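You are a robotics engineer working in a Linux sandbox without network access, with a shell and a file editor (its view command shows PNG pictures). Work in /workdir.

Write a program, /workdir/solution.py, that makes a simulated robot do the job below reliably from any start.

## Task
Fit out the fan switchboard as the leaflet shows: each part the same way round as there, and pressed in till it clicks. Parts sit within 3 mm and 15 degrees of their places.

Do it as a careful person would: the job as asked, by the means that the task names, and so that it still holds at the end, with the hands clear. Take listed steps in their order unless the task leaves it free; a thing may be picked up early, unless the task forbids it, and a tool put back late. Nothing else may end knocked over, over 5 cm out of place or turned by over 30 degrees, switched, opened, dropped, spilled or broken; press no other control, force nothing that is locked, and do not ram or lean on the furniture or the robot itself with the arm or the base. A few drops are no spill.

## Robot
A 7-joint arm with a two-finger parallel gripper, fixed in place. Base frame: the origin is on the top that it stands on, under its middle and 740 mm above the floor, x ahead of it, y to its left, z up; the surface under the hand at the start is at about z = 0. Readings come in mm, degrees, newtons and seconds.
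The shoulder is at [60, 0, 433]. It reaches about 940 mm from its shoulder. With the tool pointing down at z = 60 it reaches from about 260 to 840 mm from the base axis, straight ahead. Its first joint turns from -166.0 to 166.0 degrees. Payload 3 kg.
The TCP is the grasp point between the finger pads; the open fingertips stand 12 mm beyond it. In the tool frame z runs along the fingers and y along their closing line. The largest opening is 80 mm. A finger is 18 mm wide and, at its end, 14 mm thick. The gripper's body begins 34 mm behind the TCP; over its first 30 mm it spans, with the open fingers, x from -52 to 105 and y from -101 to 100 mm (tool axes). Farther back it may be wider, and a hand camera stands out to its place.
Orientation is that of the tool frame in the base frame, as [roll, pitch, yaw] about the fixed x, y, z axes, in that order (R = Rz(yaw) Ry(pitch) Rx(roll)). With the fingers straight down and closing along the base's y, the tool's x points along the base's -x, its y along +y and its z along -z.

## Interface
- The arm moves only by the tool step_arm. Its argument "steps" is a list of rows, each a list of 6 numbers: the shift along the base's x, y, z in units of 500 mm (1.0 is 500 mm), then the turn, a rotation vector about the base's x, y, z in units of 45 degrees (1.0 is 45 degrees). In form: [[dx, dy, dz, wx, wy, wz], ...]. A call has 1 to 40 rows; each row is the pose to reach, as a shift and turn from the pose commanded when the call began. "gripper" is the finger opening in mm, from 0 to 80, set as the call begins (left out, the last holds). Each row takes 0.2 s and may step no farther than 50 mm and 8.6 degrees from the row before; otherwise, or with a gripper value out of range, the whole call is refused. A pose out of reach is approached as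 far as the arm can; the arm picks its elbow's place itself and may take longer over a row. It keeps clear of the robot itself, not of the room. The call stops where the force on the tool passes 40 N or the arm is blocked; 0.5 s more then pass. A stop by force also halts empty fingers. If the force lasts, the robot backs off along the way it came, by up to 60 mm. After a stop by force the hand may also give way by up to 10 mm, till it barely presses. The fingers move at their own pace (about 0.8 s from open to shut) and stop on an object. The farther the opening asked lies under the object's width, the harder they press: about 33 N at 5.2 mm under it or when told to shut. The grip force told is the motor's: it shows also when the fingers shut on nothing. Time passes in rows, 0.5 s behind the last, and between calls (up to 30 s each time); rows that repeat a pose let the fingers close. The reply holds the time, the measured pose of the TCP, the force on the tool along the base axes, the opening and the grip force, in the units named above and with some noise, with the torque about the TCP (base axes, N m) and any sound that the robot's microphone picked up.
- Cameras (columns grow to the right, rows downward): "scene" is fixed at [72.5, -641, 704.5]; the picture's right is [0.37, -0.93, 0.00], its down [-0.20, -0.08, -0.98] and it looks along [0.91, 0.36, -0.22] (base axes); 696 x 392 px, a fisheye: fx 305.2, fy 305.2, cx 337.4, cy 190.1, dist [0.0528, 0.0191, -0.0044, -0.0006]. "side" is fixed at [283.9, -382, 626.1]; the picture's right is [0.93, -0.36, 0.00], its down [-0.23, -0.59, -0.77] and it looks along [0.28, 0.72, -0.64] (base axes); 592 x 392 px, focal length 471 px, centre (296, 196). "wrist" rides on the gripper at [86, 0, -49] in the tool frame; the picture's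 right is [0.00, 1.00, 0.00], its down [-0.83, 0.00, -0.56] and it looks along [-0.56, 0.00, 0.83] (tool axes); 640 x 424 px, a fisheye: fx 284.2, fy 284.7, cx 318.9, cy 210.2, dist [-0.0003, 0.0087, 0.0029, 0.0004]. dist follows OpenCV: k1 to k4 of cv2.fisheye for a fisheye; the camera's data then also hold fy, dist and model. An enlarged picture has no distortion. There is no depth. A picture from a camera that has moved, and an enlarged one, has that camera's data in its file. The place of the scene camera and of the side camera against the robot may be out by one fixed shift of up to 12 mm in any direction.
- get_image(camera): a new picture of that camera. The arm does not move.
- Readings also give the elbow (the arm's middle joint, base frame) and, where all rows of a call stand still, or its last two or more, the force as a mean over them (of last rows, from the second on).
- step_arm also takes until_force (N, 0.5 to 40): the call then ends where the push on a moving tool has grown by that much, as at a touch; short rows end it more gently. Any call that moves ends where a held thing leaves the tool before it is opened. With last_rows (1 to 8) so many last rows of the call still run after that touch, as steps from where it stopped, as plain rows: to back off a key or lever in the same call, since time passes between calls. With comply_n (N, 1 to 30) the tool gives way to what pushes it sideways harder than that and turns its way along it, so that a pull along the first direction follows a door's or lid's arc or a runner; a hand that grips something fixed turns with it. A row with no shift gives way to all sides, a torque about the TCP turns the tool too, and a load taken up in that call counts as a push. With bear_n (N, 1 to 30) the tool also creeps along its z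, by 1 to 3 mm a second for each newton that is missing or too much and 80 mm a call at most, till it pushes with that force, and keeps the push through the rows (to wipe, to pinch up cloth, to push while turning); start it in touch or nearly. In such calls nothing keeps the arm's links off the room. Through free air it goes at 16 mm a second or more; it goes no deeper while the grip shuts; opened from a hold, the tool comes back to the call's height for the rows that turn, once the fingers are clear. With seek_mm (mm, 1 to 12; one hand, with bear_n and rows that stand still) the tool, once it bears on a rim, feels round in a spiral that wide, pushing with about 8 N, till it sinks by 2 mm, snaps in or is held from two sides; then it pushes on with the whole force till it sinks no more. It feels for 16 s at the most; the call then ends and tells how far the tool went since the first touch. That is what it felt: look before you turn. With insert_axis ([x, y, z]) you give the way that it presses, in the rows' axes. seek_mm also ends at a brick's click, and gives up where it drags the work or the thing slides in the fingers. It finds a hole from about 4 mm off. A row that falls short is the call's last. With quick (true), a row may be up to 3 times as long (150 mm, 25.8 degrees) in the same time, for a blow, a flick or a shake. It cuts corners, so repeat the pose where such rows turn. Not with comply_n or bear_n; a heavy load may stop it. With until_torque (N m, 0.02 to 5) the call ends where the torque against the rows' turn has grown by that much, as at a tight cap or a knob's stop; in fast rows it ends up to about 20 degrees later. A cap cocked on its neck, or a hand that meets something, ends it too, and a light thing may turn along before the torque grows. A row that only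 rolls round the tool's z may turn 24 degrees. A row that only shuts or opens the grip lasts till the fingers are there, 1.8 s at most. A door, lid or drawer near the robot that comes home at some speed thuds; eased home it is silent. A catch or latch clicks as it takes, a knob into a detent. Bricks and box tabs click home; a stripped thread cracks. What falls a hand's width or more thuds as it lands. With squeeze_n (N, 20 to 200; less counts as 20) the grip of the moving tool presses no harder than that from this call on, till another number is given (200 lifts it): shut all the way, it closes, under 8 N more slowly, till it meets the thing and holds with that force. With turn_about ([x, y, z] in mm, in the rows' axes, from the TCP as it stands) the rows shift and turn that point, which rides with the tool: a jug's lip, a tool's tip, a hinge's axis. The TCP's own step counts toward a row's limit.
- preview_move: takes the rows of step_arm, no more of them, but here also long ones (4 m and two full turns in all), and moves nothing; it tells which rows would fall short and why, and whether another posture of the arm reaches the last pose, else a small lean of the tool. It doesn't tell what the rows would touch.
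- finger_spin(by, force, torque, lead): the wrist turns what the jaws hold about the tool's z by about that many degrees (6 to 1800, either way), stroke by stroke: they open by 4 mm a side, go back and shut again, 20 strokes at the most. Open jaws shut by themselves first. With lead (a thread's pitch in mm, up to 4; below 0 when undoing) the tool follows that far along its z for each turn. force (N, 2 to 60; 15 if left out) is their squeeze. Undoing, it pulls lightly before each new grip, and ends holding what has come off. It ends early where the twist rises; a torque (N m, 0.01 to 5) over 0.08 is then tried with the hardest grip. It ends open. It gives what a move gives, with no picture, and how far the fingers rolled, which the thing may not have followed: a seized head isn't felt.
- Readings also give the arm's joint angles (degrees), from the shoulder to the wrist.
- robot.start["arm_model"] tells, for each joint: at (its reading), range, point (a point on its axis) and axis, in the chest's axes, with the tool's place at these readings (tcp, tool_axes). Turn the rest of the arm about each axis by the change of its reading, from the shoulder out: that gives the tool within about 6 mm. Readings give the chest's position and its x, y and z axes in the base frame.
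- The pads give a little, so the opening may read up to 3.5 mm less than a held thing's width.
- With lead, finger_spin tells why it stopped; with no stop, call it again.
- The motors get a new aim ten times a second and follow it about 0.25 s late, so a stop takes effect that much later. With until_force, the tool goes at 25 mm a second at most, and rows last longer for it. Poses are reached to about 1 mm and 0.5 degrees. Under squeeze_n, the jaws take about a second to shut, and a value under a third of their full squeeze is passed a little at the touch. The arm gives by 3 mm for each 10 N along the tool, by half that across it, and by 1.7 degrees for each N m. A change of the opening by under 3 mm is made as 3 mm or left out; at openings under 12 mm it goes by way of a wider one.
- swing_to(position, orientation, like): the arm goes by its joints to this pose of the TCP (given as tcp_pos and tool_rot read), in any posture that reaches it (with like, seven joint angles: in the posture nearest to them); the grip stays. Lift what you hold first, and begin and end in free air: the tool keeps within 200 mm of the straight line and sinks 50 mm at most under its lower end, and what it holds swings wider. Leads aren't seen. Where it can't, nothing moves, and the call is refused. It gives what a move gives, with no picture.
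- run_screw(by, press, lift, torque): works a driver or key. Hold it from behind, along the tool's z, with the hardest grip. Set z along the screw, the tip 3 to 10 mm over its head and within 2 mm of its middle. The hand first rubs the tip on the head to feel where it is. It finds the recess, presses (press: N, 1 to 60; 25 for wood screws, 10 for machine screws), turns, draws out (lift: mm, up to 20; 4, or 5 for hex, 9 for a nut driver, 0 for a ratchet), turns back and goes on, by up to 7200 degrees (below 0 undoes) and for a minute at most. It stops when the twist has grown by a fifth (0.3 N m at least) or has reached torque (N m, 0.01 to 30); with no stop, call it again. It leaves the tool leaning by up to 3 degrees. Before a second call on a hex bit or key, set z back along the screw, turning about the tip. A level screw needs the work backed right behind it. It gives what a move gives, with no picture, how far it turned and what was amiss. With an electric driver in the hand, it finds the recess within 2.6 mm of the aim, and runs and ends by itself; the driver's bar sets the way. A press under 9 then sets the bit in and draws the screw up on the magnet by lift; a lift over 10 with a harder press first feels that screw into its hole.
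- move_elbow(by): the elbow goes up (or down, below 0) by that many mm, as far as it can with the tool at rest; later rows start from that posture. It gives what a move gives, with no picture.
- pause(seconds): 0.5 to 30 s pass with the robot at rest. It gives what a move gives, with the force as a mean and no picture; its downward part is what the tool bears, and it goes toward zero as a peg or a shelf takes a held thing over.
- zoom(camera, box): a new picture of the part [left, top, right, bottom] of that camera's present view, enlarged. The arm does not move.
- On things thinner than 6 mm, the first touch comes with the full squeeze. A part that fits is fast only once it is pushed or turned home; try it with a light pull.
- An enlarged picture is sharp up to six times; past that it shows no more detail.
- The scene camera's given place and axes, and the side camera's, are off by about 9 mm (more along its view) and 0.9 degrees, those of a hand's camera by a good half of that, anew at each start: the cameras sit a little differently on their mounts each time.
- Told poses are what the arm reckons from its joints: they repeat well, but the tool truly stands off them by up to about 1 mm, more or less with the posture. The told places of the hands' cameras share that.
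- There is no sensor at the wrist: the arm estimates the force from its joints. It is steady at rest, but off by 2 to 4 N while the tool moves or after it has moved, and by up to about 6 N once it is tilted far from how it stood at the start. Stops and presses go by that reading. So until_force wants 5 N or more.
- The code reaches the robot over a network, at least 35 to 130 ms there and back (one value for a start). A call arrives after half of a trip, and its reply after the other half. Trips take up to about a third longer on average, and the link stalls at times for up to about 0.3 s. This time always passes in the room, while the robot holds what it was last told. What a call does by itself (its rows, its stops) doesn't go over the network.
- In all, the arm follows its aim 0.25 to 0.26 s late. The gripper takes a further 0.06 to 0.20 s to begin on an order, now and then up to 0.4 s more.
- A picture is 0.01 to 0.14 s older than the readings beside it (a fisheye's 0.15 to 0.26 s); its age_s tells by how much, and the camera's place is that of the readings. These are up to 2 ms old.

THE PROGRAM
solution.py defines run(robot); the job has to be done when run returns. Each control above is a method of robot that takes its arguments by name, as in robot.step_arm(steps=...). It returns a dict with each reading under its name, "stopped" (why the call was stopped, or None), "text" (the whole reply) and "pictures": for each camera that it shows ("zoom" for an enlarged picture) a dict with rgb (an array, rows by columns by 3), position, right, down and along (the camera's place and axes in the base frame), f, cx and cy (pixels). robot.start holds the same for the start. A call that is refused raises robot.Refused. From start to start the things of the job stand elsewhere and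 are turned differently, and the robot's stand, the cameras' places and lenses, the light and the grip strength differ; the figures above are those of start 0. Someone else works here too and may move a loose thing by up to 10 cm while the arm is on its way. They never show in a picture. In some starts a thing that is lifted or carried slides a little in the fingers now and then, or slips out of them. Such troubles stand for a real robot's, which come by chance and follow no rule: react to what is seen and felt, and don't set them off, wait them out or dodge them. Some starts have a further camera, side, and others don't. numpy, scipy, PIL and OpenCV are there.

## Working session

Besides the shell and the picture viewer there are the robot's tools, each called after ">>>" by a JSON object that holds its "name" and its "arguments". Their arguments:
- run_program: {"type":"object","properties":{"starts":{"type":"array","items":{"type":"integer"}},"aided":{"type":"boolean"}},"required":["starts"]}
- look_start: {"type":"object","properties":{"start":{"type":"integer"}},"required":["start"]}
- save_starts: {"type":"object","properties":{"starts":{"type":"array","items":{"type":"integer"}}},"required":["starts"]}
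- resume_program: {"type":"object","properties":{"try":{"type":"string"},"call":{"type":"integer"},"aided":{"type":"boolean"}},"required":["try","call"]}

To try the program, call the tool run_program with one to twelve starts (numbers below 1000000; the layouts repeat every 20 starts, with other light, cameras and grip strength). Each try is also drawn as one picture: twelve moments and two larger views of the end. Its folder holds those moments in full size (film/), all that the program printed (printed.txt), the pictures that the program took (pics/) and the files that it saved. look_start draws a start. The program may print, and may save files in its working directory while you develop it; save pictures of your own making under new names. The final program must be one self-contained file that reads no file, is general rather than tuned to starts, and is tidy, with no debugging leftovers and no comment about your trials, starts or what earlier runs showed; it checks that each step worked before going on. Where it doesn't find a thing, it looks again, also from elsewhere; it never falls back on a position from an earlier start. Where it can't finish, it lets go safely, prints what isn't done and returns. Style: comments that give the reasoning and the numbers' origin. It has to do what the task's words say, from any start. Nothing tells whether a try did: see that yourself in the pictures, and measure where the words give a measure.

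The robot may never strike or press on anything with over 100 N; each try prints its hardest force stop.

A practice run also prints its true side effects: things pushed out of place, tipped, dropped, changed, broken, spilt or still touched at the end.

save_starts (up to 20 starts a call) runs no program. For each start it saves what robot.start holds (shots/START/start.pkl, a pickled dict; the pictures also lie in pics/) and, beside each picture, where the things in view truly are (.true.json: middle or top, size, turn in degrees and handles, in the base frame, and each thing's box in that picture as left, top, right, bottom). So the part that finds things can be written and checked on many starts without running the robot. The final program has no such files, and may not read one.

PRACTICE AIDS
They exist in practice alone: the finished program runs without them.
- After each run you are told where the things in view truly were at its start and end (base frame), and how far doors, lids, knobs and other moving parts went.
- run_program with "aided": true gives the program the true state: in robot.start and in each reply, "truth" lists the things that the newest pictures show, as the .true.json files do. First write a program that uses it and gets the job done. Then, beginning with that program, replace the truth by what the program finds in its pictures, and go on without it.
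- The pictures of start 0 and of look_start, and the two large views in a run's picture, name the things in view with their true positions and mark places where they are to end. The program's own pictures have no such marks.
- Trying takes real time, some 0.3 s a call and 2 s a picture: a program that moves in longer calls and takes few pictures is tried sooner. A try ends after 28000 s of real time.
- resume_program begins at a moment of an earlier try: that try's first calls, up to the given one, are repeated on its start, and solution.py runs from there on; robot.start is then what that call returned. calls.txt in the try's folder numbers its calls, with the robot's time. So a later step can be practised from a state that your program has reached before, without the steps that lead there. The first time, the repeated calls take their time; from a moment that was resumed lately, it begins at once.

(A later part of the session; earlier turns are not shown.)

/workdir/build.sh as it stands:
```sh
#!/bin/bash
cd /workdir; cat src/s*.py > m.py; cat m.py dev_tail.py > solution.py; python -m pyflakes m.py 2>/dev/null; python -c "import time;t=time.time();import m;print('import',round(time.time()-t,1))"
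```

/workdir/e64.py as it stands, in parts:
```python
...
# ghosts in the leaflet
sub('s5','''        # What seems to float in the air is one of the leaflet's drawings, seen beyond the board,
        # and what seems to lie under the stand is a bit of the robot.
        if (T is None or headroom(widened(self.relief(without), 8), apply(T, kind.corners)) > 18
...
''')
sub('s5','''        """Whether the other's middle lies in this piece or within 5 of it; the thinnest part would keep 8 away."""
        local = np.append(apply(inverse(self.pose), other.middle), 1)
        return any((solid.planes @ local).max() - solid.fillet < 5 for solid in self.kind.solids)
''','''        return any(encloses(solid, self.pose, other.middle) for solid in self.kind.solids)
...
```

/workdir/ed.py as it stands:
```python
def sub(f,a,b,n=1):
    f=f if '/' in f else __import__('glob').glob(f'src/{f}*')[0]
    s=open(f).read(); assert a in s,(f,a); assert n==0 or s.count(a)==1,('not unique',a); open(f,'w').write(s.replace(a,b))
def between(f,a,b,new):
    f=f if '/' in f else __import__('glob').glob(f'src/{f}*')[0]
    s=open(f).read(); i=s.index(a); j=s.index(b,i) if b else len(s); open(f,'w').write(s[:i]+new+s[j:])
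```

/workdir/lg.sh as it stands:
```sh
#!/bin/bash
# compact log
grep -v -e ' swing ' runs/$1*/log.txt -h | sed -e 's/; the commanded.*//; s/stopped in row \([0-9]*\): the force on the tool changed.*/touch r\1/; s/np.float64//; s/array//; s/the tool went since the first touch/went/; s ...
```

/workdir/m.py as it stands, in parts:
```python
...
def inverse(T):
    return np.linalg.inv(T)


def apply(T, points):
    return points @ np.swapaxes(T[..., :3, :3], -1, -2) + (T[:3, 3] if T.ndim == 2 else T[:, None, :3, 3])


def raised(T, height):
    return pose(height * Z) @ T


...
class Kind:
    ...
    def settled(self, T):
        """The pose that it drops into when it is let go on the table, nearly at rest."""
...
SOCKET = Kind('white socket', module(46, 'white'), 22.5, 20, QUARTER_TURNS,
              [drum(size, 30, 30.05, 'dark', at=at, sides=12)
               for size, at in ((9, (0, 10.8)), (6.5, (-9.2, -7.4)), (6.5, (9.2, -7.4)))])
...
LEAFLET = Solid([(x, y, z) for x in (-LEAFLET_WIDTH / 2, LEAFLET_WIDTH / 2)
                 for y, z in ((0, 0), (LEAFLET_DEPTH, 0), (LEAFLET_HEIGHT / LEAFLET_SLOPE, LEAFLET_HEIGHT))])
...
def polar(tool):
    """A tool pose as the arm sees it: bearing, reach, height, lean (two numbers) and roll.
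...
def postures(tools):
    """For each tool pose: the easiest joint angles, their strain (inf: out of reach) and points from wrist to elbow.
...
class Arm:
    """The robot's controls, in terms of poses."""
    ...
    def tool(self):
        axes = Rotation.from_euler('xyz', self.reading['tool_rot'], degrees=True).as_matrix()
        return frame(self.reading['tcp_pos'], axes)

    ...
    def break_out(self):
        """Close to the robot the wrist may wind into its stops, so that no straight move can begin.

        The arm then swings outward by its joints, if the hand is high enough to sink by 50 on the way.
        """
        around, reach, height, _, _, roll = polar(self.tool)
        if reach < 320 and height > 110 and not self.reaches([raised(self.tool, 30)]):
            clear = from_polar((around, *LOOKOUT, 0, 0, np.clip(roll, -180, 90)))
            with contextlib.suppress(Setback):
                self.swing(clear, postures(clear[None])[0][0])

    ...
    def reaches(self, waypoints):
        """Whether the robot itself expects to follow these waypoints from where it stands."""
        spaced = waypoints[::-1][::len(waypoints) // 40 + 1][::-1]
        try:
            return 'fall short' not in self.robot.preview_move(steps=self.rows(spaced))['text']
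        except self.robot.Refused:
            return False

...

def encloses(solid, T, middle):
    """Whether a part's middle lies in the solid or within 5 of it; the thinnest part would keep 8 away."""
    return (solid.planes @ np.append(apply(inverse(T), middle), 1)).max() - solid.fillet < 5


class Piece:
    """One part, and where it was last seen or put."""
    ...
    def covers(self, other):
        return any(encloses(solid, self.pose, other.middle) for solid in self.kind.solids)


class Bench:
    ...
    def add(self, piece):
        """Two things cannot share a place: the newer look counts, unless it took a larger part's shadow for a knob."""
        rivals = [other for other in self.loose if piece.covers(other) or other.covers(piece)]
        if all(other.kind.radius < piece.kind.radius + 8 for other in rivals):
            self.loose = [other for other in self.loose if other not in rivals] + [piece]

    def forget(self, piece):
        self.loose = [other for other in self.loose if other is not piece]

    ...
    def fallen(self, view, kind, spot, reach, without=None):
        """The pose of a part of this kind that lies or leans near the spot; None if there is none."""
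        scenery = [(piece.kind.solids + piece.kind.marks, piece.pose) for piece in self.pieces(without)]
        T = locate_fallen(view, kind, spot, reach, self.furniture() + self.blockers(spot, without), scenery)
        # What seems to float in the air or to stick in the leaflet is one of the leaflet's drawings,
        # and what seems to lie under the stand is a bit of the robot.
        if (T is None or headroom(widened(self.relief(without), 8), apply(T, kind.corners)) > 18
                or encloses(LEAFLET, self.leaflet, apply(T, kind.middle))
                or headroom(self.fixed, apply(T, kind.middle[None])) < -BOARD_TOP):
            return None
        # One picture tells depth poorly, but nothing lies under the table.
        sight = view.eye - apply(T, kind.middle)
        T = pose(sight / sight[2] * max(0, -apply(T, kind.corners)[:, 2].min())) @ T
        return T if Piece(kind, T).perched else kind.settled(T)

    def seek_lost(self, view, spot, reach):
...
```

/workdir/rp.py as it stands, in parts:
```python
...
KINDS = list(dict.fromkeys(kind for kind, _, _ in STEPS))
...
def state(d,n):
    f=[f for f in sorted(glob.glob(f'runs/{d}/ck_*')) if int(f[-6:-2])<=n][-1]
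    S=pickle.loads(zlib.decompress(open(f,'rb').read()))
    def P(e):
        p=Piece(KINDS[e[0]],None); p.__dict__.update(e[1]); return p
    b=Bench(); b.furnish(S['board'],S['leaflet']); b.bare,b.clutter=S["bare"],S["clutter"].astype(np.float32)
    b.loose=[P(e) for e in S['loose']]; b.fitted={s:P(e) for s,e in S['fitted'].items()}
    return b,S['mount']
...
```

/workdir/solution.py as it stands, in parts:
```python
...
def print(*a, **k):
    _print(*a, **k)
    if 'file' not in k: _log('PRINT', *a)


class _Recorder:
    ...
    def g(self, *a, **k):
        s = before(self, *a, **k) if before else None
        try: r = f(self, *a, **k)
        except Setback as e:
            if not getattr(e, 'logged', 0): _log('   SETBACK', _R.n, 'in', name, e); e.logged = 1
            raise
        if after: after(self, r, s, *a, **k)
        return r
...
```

>>> {"name": "resume_program", "arguments": {"try": "045_start6105", "call": 598}}

```text
start 6105: the program ran to its end; ended at 1610 s after 288 calls; force stops 0; side effects: none; picture: runs/046_start6105/film.png
truly, at the start (base frame, mm): white switch module middle [755.0, 381.0, 11.0], turned -102.0 degrees; white switch module middle [674.0, 145.0, 11.0], turned -154.0 degrees; white switch module middle [409.0, 346.0, 11.0], turned 93.0 degrees; white switch module middle [535.0, 5.0, 11.0], turned 123.0 degrees; red indicator module middle [490.0, 367.0, 11.0], turned 155.0 degrees; ivory fuse holder middle [627.0, 272.0, 11.0], turned 86.0 degrees; cream fan regulator middle [293.0, -41.0, 20.0], turned 53.0 degrees; grey dimmer module middle [233.0, 195.0, 11.0], turned 93.0 degrees; white socket module middle [185.0, 38.0, 15.0], turned -87.0 degrees; green fuse carrier middle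 [382.0, 263.0, 8.0], turned -35.0 degrees; blue regulator knob middle [281.0, 88.0, 8.0], turned 5.0 degrees; black dimmer knob middle [219.0, -86.0, 8.0], turned 83.0 degrees
truly, at the end (base frame, mm): white switch module middle [498.0, 118.0, 42.0], turned -135.0 degrees; white switch module middle [519.0, 140.0, 42.0], turned -135.0 degrees; white switch module middle [540.0, 161.0, 42.0], turned -135.0 degrees; white switch module middle [561.0, 182.0, 42.0], turned -135.0 degrees; red indicator module middle [476.0, 97.0, 41.0], turned 45.0 degrees; ivory fuse holder middle [455.0, 76.0, 39.0], turned 45.0 degrees; cream fan regulator middle [502.0, 225.0, 44.0], turned -135.0 degrees; grey dimmer module middle [457.0, 180.0, 44.0], turned 46.0 degrees; white socket module middle [413.0, 135.0, 39.0], turned -135.0 degrees; green fuse carrier middle [455.0, 76.0, 57.0], turned 45.0 degrees; blue regulator knob middle [502.0, 225.0, 63.0], turned -136.0 degrees; black dimmer knob middle [457.0, 180.0, 63.0], turned 128.0 degrees; fan switchboard middle [483.0, 155.0, 23.0], turned -135.0 degrees; leaflet middle [694.0, -58.0, 133.0], turned -135.0 degrees
Step 10: the white socket is not where it was.
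Step 10: the white socket is not where it was.
Step 10: the white socket is not where it was.
All parts are fitted.
calls 287 cpu 110
```

```bash
cd /workdir; ./lg.sh 046_start6105 200 | grep -v -e ' seat ' -e ' call ' -e line_up -e ' press ' | head -70
```

```text
== 0 t1076 step 7 cream fan regulator [292.5 -42.5 -0.2] up1.00 y143
 confirm 4 [ 2.8 -23.7 0.1] [ 0.1 -0.1 -59. ] [0.28, 0.96]
 PREVIEW 9 (row 11: joint 2, 7 at its end (1 is at the shoulder); short by 2.0 mm and 6.0 degrees; another posture of the arm reaches the last pose)
 confirm 13 [0. 0.4 0. ] [-0.1 -0.3 -0. ] [0.96, 0.97, 0.97]
 take 18 [ -12. 259. 35. 0. 0. -186.] w 45.0 reads 44.4 cost 1.7
 verify 35 [-0. 0. -0.] [ 0.1 -0.2 -0.3] [0.9, 0.96] clicked
== 35 t1145 step 8 grey dimmer [232.8 214.5 9.1] up0.11 y3
 confirm 41 [-0.1 -0.4 -0. ] [-0. -0.2 -0. ] [0.96, 0.95, 0.95]
 take 46 [ 48. 262. 18. 18. 18. 45.] w 41.0 reads 39.1 cost 1.7
 put 52 [ 54. 448. 63. -12. 21. -31.]
== 52 t1175 step 8 grey dimmer [302.3 365.2 9.1] up0.12 y85
 confirm 58 [ 0. -0.5 0.5] [ 0. 0. -0.] [0.95, 0.99, 0.99]
 take 63 [ 53. 451. 17. 26. 16. -121.] w 45.0 reads 44.9 cost 1.3
 put 73 [ 53. 453. 73. -0. 53. 0.]
== 73 t1210 step 8 grey dimmer [332. 356. 0.] up1.00 y-37
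 confirm 77 [-0.6 1. -0.2] [0. 0.2 0.2] [0.98, 0.98, 0.49]
 take 82 [ 52. 448. 34. 0. 0. -0.] w 45.0 reads 44.4 cost 0.0
 verify 95 [ 0.1 -0.1 -0.1] [ 0.1 -0.1 0.5] [0.9, 0.93] clicked
== 95 t1246 step 9 white socket [803.6 133.2 24.4] up0.41 y104
 fallen 102 white socket 25 [-186.5 225.3 33.1] up0.27 y-56
 confirm 102 [-7.6 5. 29.9] [-94.1 -9.9 9.9] [0.43, 0.54, 0.63]
 fallen 106 white socket 25 None
 SETBACK 106 in confirm the white socket is not where it was
PRINT Step 10: the white socket is not where it was.
 fallen 115 white socket 25 None
 fallen 115 white socket 25 None
 fallen 115 white socket 25 None
 fallen 115 white socket 25 None
 fallen 115 white socket 25 None
 fallen 115 white socket 25 None
 fallen 115 white socket 25 None
 scan 115 [773. 150.] + [] - []
 fallen 119 white socket 25 None
 fallen 119 white socket 25 None
 fallen 119 white socket 25 None
 fallen 119 white socket 25 None
 fallen 119 white socket 25 [-76.8 236.5 19.5] up0.38 y-94
 scan 119 [773. 150.] + ['white socket [696. 49. 25.] up0.4'] - []
== 119 t1297 step 9 white socket [704.8 40.9 19.5] up0.38 y132
 fallen 123 white socket 25 None
 SETBACK 123 in confirm the white socket is not where it was
PRINT Step 10: the white socket is not where it was.
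 fallen 130 white socket 25 [-96.2 234.7 20.3] up0.47 y-106
 scan 130 [687. 58.] + ['white socket [707. 62. 27.] up0.5'] - []
== 130 t1323 step 9 white socket [717.3 56.1 20.3] up0.47 y120
 fallen 134 white socket 25 None
 SETBACK 134 in confirm the white socket is not where it was
PRINT Step 10: the white socket is not where it was.
 fallen 141 white socket 25 None
 fallen 141 white socket 25 None
 fallen 141 white socket 25 None
 fallen 141 white socket 25 None
 fallen 141 white socket 25 None
 fallen 141 white socket 25 None
 fallen 141 white socket 25 None
 fallen 141 white socket 25 None
 fallen 141 white socket 25 None
 fallen 141 white socket 25 None
 scan 141 [699. 65.] + [] - []
 scan 147 [285. 195.] + [] - []
 scan 151 [158. 11.] + ['white socket [186. 38. 13.] up1.0'] - []
 scan 157 [ 335. -165.] + [] - []
 scan 161 [498. -16.] + [] - []
 scan 165 [653. 140.] + [] - []
 scan 169 [815. 303.] + [] - []
 scan 173 [624. 493.] + [] - []
 scan 179 [440. 351.] + [] - []
== 179 t1417 step 9 white socket [186.5 37.8 -0.1] up1.00 y-177
 confirm 183 [0.3 0.2 0.4] [ -0.1 -0.1 -180. ] [0.8, 1.0, 0.71]
 take 188 [ 17. 134. 27. 11. 49. 13.] w 46.0 reads 46.1 cost 1.1
```

```bash
cd /workdir; rm -f resume.txt; cp m.py solution.py; cat > e66.py <<'E'
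from rp import *
import re,glob
def depth(b,kind,T):
    loc=apply(inverse(b.leaflet)@T,kind.corners); d=(np.c_[loc,np.ones(len(loc))]@LEAFLET.planes.T).max(1)
    mid=apply(inverse(b.leaflet)@T,kind.middle)
    return d.min().round(1),(LEAFLET.planes@np.append(mid,1)).max().round(1),mid.round()
seen=set()
for d in sorted(glob.glob('runs/0[34]*_start*')):
    for f in sorted(glob.glob(d+'/ck_*')):
        try: S=pickle.loads(zlib.decompress(open(f,'rb').read()))
        except Exception: continue
        for k,e in S['loose']:
            kind=KINDS[k]; T=e['pose']
            mid=apply(inverse(S['leaflet'])@T,kind.middle)
            if mid[1]>-30 and abs(mid[0])<235:
                key=(d,k,*mid.round(-1))
                if key in seen: continue
                seen.add(key)
                class B: leaflet=S['leaflet']
                print(d[5:],f[-6:-2],kind.name,depth(B,kind,T),Piece(kind,T).perched)
E
timeout 250 python e66.py
```

```text
033_start2065 0089 white switch (np.float64(2.2), np.float64(22.4), array([  5., -15.,  18.])) False
045_start6105 0072 white switch (np.float64(-1.1), np.float64(13.2), array([-55.,  -7.,  15.])) False
045_start6105 0091 white socket (np.float64(-21.6), np.float64(-1.1), array([-198.,   19.,   30.])) True
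046_start6105 0000 white socket (np.float64(-21.6), np.float64(-1.1), array([-198.,   19.,   30.])) True
046_start6105 0119 white socket (np.float64(-4.7), np.float64(6.9), array([-74.,   6.,  25.])) True
046_start6105 0130 white socket (np.float64(-8.2), np.float64(9.0), array([-92.,   5.,  27.])) True
```

```bash
cd /workdir; cat > e67.py <<'E'
from ed import *
sub('s5','''def encloses(solid, T, middle):
    """Whether a part's middle lies in the solid or within 5 of it; the thinnest part would keep 8 away."""
    return (solid.planes @ np.append(apply(inverse(T), middle), 1)).max() - solid.fillet < 5
''','''def depth_in(solid, T, points):
    """How far the deepest of the points lies inside the solid; below 0 if all are outside."""
    return solid.fillet - (apply(inverse(T), points) @ solid.planes[:, :3].T + solid.planes[:, 3]).max(-1).min()
''')
sub('s5','''        return any(encloses(solid, self.pose, other.middle) for solid in self.kind.solids)
''','''        """Whether the other's middle lies in this piece or within 5 of it; the thinnest part would keep 8 away."""
        return any(depth_in(solid, self.pose, other.middle) > -5 for solid in self.kind.solids)
''')
sub('s5','''        # What seems to float in the air or to stick in the leaflet is one of the leaflet's drawings,
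''','''        # What seems to float in the air is one of the leaflet's drawings, seen beyond the board,
''')
sub('s5','''                or encloses(LEAFLET, self.leaflet, apply(T, kind.middle))
''','')
sub('s5','''        return T if Piece(kind, T).perched else kind.settled(T)
''','''        # What sticks in the leaflet, by more than the error of its measured pose, is a drawing too.
        if depth_in(LEAFLET, self.leaflet, apply(T, kind.corners)) > 3:
            return None
        return T if Piece(kind, T).perched else kind.settled(T)
''')
E
python e67.py && ./build.sh; awk 'length>120' m.py; cat > e68.py <<'E'
from rp import *
for d,n in (('045_start6105',91),('046_start6105',119),('046_start6105',130)):
    b,mount=state(d,n); g=[p for p in b.loose if p.kind is SOCKET][0]; b.forget(g)
    print(depth_in(LEAFLET,b.leaflet,g.corners), g.covers(g), g.covers(b.loose[0]))
E
python e68.py
cat m.py > solution.py; cat >> solution.py <<'E'


def run(robot):
    robot.start['pictures'] = robot.get_image(camera='wrist')['pictures']
    arm = Arm(robot)
    print(polar(arm.tool).round(), arm.reading['joint angles'])
    arm.break_out()
    print(polar(arm.tool).round(), arm.reading['joint angles'], arm.reading['stopped'], arm.reaches([raised(arm.tool, 30)]))
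E
```

```text
import 0.6
21.59310896160624 True False
4.700594900733787 True False
8.20819760221556 True False
```

>>> {"name": "resume_program", "arguments": {"try": "045_start6105", "call": 598}}

```text
start 6105: the program ran to its end; ended at 1077 s after 3 calls; force stops 0; side effects: none; picture: runs/047_start6105/film.png
truly, at the start (base frame, mm): white switch module middle [755.0, 381.0, 11.0], turned -102.0 degrees; white switch module middle [674.0, 145.0, 11.0], turned -154.0 degrees; white switch module middle [409.0, 346.0, 11.0], turned 93.0 degrees; white switch module middle [535.0, 5.0, 11.0], turned 123.0 degrees; red indicator module middle [490.0, 367.0, 11.0], turned 155.0 degrees; ivory fuse holder middle [627.0, 272.0, 11.0], turned 86.0 degrees; cream fan regulator middle [293.0, -41.0, 20.0], turned 53.0 degrees; grey dimmer module middle [233.0, 195.0, 11.0], turned 93.0 degrees; white socket module middle [185.0, 38.0, 15.0], turned -87.0 degrees; green fuse carrier middle [382.0, 263.0, 8.0], turned -35.0 degrees; blue regulator knob middle [281.0, 88.0, 8.0], turned 5.0 degrees; black dimmer knob middle [219.0, -86.0, 8.0], turned 83.0 degrees
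truly, at the end (base frame, mm): white switch module middle [498.0, 117.0, 42.0], turned -135.0 degrees; white switch module middle [519.0, 138.0, 42.0], turned -135.0 degrees; white switch module middle [541.0, 159.0, 42.0], turned -135.0 degrees; white switch module middle [562.0, 180.0, 42.0], turned -136.0 degrees; red indicator module middle [476.0, 96.0, 41.0], turned 44.0 degrees; ivory fuse holder middle [455.0, 75.0, 39.0], turned 45.0 degrees; cream fan regulator middle [313.0, -54.0, 20.0], turned -6.0 degrees; grey dimmer module middle [233.0, 195.0, 11.0], turned 93.0 degrees; white socket module middle [185.0, 38.0, 15.0], turned -87.0 degrees; green fuse carrier middle [455.0, 75.0, 57.0], turned 44.0 degrees; blue regulator knob middle [281.0, 88.0, 8.0], turned 5.0 degrees; black dimmer knob middle [219.0, -86.0, 8.0], turned 83.0 degrees; red scrap tray middle [133.0, -154.0, 12.0], turned -135.0 degrees; fan switchboard middle [483.0, 154.0, 23.0], turned -135.0 degrees; leaflet middle [694.0, -58.0, 133.0], turned -135.0 degrees
[-10. 243. 160.   0.  -0. 115.] [-51.7, 18.0, 56.7, 160.3, 120.9, -17.4, 6.6]
[-10. 243. 160.   0.  -0. 115.] [-51.7, 18.0, 56.7, 160.3, 120.9, -17.4, 6.6] None True
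```

```bash
cd /workdir; cp m.py solution.py; md5sum m.py solution.py
```

```text
c21642928d49797a7d352b2206a232b7  m.py
c21642928d49797a7d352b2206a232b7  solution.py
```

```bash
cd /workdir; cat > e69.py <<'E'
from ed import *
sub('s4','''        """Close to the robot the wrist may wind into its stops, so that no straight move can begin.

        The arm then swings outward by its joints, if the hand is high enough to sink by 50 on the way.
        """''','''        """Close to the robot the wrist may wind up past all easy postures, and straight moves then fall short.

        The arm swings out of that by its joints, if the hand is high enough to sink by 50 on the way.
        """''')
sub('s4',"not self.reaches([raised(self.tool, 30)])","np.isinf(postures(self.tool[None])[1][0])")
E
python e69.py && ./build.sh; awk 'length>120' m.py
cat m.py > solution.py; cat >> solution.py <<'E'


def run(robot):
    robot.start['pictures'] = robot.get_image(camera='wrist')['pictures']
    arm = Arm(robot)
    print(polar(arm.tool).round(), arm.reading['joint angles'])
    arm.break_out()
    print(polar(arm.tool).round(), arm.reading['joint angles'], arm.reading['stopped'], arm.reaches([raised(arm.tool, 30)]))
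E
```

```text
import 0.7
```

>>> {"name": "resume_program", "arguments": {"try": "045_start6105", "call": 598}}

```text
start 6105: the program ran to its end; ended at 1080 s after 3 calls; force stops 0; side effects: none; picture: runs/048_start6105/film.png
truly, at the start (base frame, mm): white switch module middle [755.0, 381.0, 11.0], turned -102.0 degrees; white switch module middle [674.0, 145.0, 11.0], turned -154.0 degrees; white switch module middle [409.0, 346.0, 11.0], turned 93.0 degrees; white switch module middle [535.0, 5.0, 11.0], turned 123.0 degrees; red indicator module middle [490.0, 367.0, 11.0], turned 155.0 degrees; ivory fuse holder middle [627.0, 272.0, 11.0], turned 86.0 degrees; cream fan regulator middle [293.0, -41.0, 20.0], turned 53.0 degrees; grey dimmer module middle [233.0, 195.0, 11.0], turned 93.0 degrees; white socket module middle [185.0, 38.0, 15.0], turned -87.0 degrees; green fuse carrier middle [382.0, 263.0, 8.0], turned -35.0 degrees; blue regulator knob middle [281.0, 88.0, 8.0], turned 5.0 degrees; black dimmer knob middle [219.0, -86.0, 8.0], turned 83.0 degrees
truly, at the end (base frame, mm): white switch module middle [498.0, 117.0, 42.0], turned -135.0 degrees; white switch module middle [519.0, 138.0, 42.0], turned -135.0 degrees; white switch module middle [541.0, 159.0, 42.0], turned -135.0 degrees; white switch module middle [562.0, 180.0, 42.0], turned -136.0 degrees; red indicator module middle [476.0, 96.0, 41.0], turned 44.0 degrees; ivory fuse holder middle [455.0, 75.0, 39.0], turned 45.0 degrees; cream fan regulator middle [313.0, -54.0, 20.0], turned -6.0 degrees; grey dimmer module middle [233.0, 195.0, 11.0], turned 93.0 degrees; white socket module middle [185.0, 38.0, 15.0], turned -87.0 degrees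; green fuse carrier middle [455.0, 75.0, 57.0], turned 44.0 degrees; blue regulator knob middle [281.0, 88.0, 8.0], turned 5.0 degrees; black dimmer knob middle [219.0, -86.0, 8.0], turned 83.0 degrees; leaflet middle [694.0, -58.0, 133.0], turned -135.0 degrees; fan switchboard middle [483.0, 154.0, 23.0], turned -135.0 degrees
[-10. 243. 160.   0.  -0. 115.] [-51.7, 18.0, 56.7, 160.3, 120.9, -17.4, 6.6]
[-10. 400. 320.   0.  -0.  90.] [-10.2, -15.5, 0.5, 153.9, 0.4, 41.6, 89.7] None True
```

```bash
cd /workdir; cp m.py solution.py; md5sum m.py solution.py; rm -rf src_048; cp -r src src_048; diff -r src_044 src
```

```text
f6c4201bef8a550e63f3a8bfb17e4ed9  m.py
f6c4201bef8a550e63f3a8bfb17e4ed9  solution.py
diff -r src_044/s2_models.py src/s2_models.py
99d98
< KINDS = list(dict.fromkeys(kind for kind, _, _ in STEPS))
133c132
< FINGERTIP, PAD_MIDDLE, FULL_OPENING = 12, 3, 80
---
> PAD_MIDDLE, FULL_OPENING = 3, 80
diff -r src_044/s4_arm.py src/s4_arm.py
8,10c8,11
< MAST_SIDE = 90  # past this bearing the arm comes near the camera mast on its own stand
< GIVE = 0.3      # mm for each newton along the tool
< TOUCH = 8       # the force reading is off by up to 6 N, so only this much is surely a touch
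---
> LOOKOUT = 400, 320  # reach and height that have the hand over the leaflet's top and the elbow over the base
> MAST_SIDE = 90      # past this bearing the arm comes near the camera mast on its own stand
> GIVE = 0.3          # mm for each newton along the tool
> TOUCH = 8           # the force reading is off by up to 6 N, so only this much is surely a touch
193a195,205
> 
>     def break_out(self):
>         """Close to the robot the wrist may wind up past all easy postures, and straight moves then fall short.
> 
>         The arm swings out of that by its joints, if the hand is high enough to sink by 50 on the way.
>         """
>         around, reach, height, _, _, roll = polar(self.tool)
>         if reach < 320 and height > 110 and np.isinf(postures(self.tool[None])[1][0]):
>             clear = from_polar((around, *LOOKOUT, 0, 0, np.clip(roll, -180, 90)))
>             with contextlib.suppress(Setback):
>                 self.swing(clear, postures(clear[None])[0][0])
diff -r src_044/s5_bench.py src/s5_bench.py
116a117,119
>         # Close to the robot the arm cannot rise straight up: its elbow folds no further and its wrist winds up.
>         rises = np.arange(15, 400, 30)
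>         barred = a[2] + rises[np.isinf(postures(np.array([raised(start, rise) for rise in rises]))[1])]
123,124c126,128
<             options += [(risk + bulge / 200 + lift / 60, min(a[2], b[2]) + lift, way)
<                         for lift in (0, 15, 30, 45, 60, 80, 120, 170, 230, 300)]
---
>             for lift in (0, 15, 30, 45, 60, 80, 120, 170, 230, 300):
>                 height = min(a[2], b[2]) + lift
>                 options.append((risk + bulge / 200 + lift / 60 + 20 * (barred < height).sum(), height, way))
132a137,141
> def depth_in(solid, T, points):
>     """How far the deepest of the points lies inside the solid; below 0 if all are outside."""
>     return solid.fillet - (apply(inverse(T), points) @ solid.planes[:, :3].T + solid.planes[:, 3]).max(-1).min()
> 
> 
160,161c169
<         local = np.append(apply(inverse(self.pose), other.middle), 1)
<         return any((solid.planes @ local).max() - solid.fillet < 5 for solid in self.kind.solids)
---
>         return any(depth_in(solid, self.pose, other.middle) > -5 for solid in self.kind.solids)
256a265,267
>         # What sticks in the leaflet, by more than the error of its measured pose, is a drawing too.
>         if depth_in(LEAFLET, self.leaflet, apply(T, kind.corners)) > 3:
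>             return None
diff -r src_044/s7_job.py src/s7_job.py
8d7
< LOOKOUT = 400, 320  # reach and height that have the hand over the leaflet's top and the elbow over the base
36a36,37
>         if not self.load:
>             arm.break_out()
107c108,111
<         for spot in apply(board, SEARCH_SPOTS):
---
>         self.sweep()
> 
>     def sweep(self):
>         for spot in apply(self.bench.board, SEARCH_SPOTS):
111c115,117
<         spot = spot * (1, 1, 0)
---
>         # The hand cannot get over a spot any closer to the robot, but the picture reaches to the stand from there.
>         offset = (spot - SHOULDER) * (1, 1, 0)
>         spot = SHOULDER * (1, 1, 0) + unit(offset) * max(norm(offset), 220)
392c398,399
<         arm.step(between(arm.tool, raised(arm.tool, HOVER), 15))
---
>         # At 120 the fingers are clear of anything on the table or the board.
>         arm.step(between(arm.tool, raised(arm.tool, np.clip(120 - arm.tool[2, 3], 0, HOVER)), 15))
406a414,416
>                 if 3 <= setbacks < 4:
>                     # What keeps failing may only look like the part, while the real one was overlooked.
>                     self.sweep()
```

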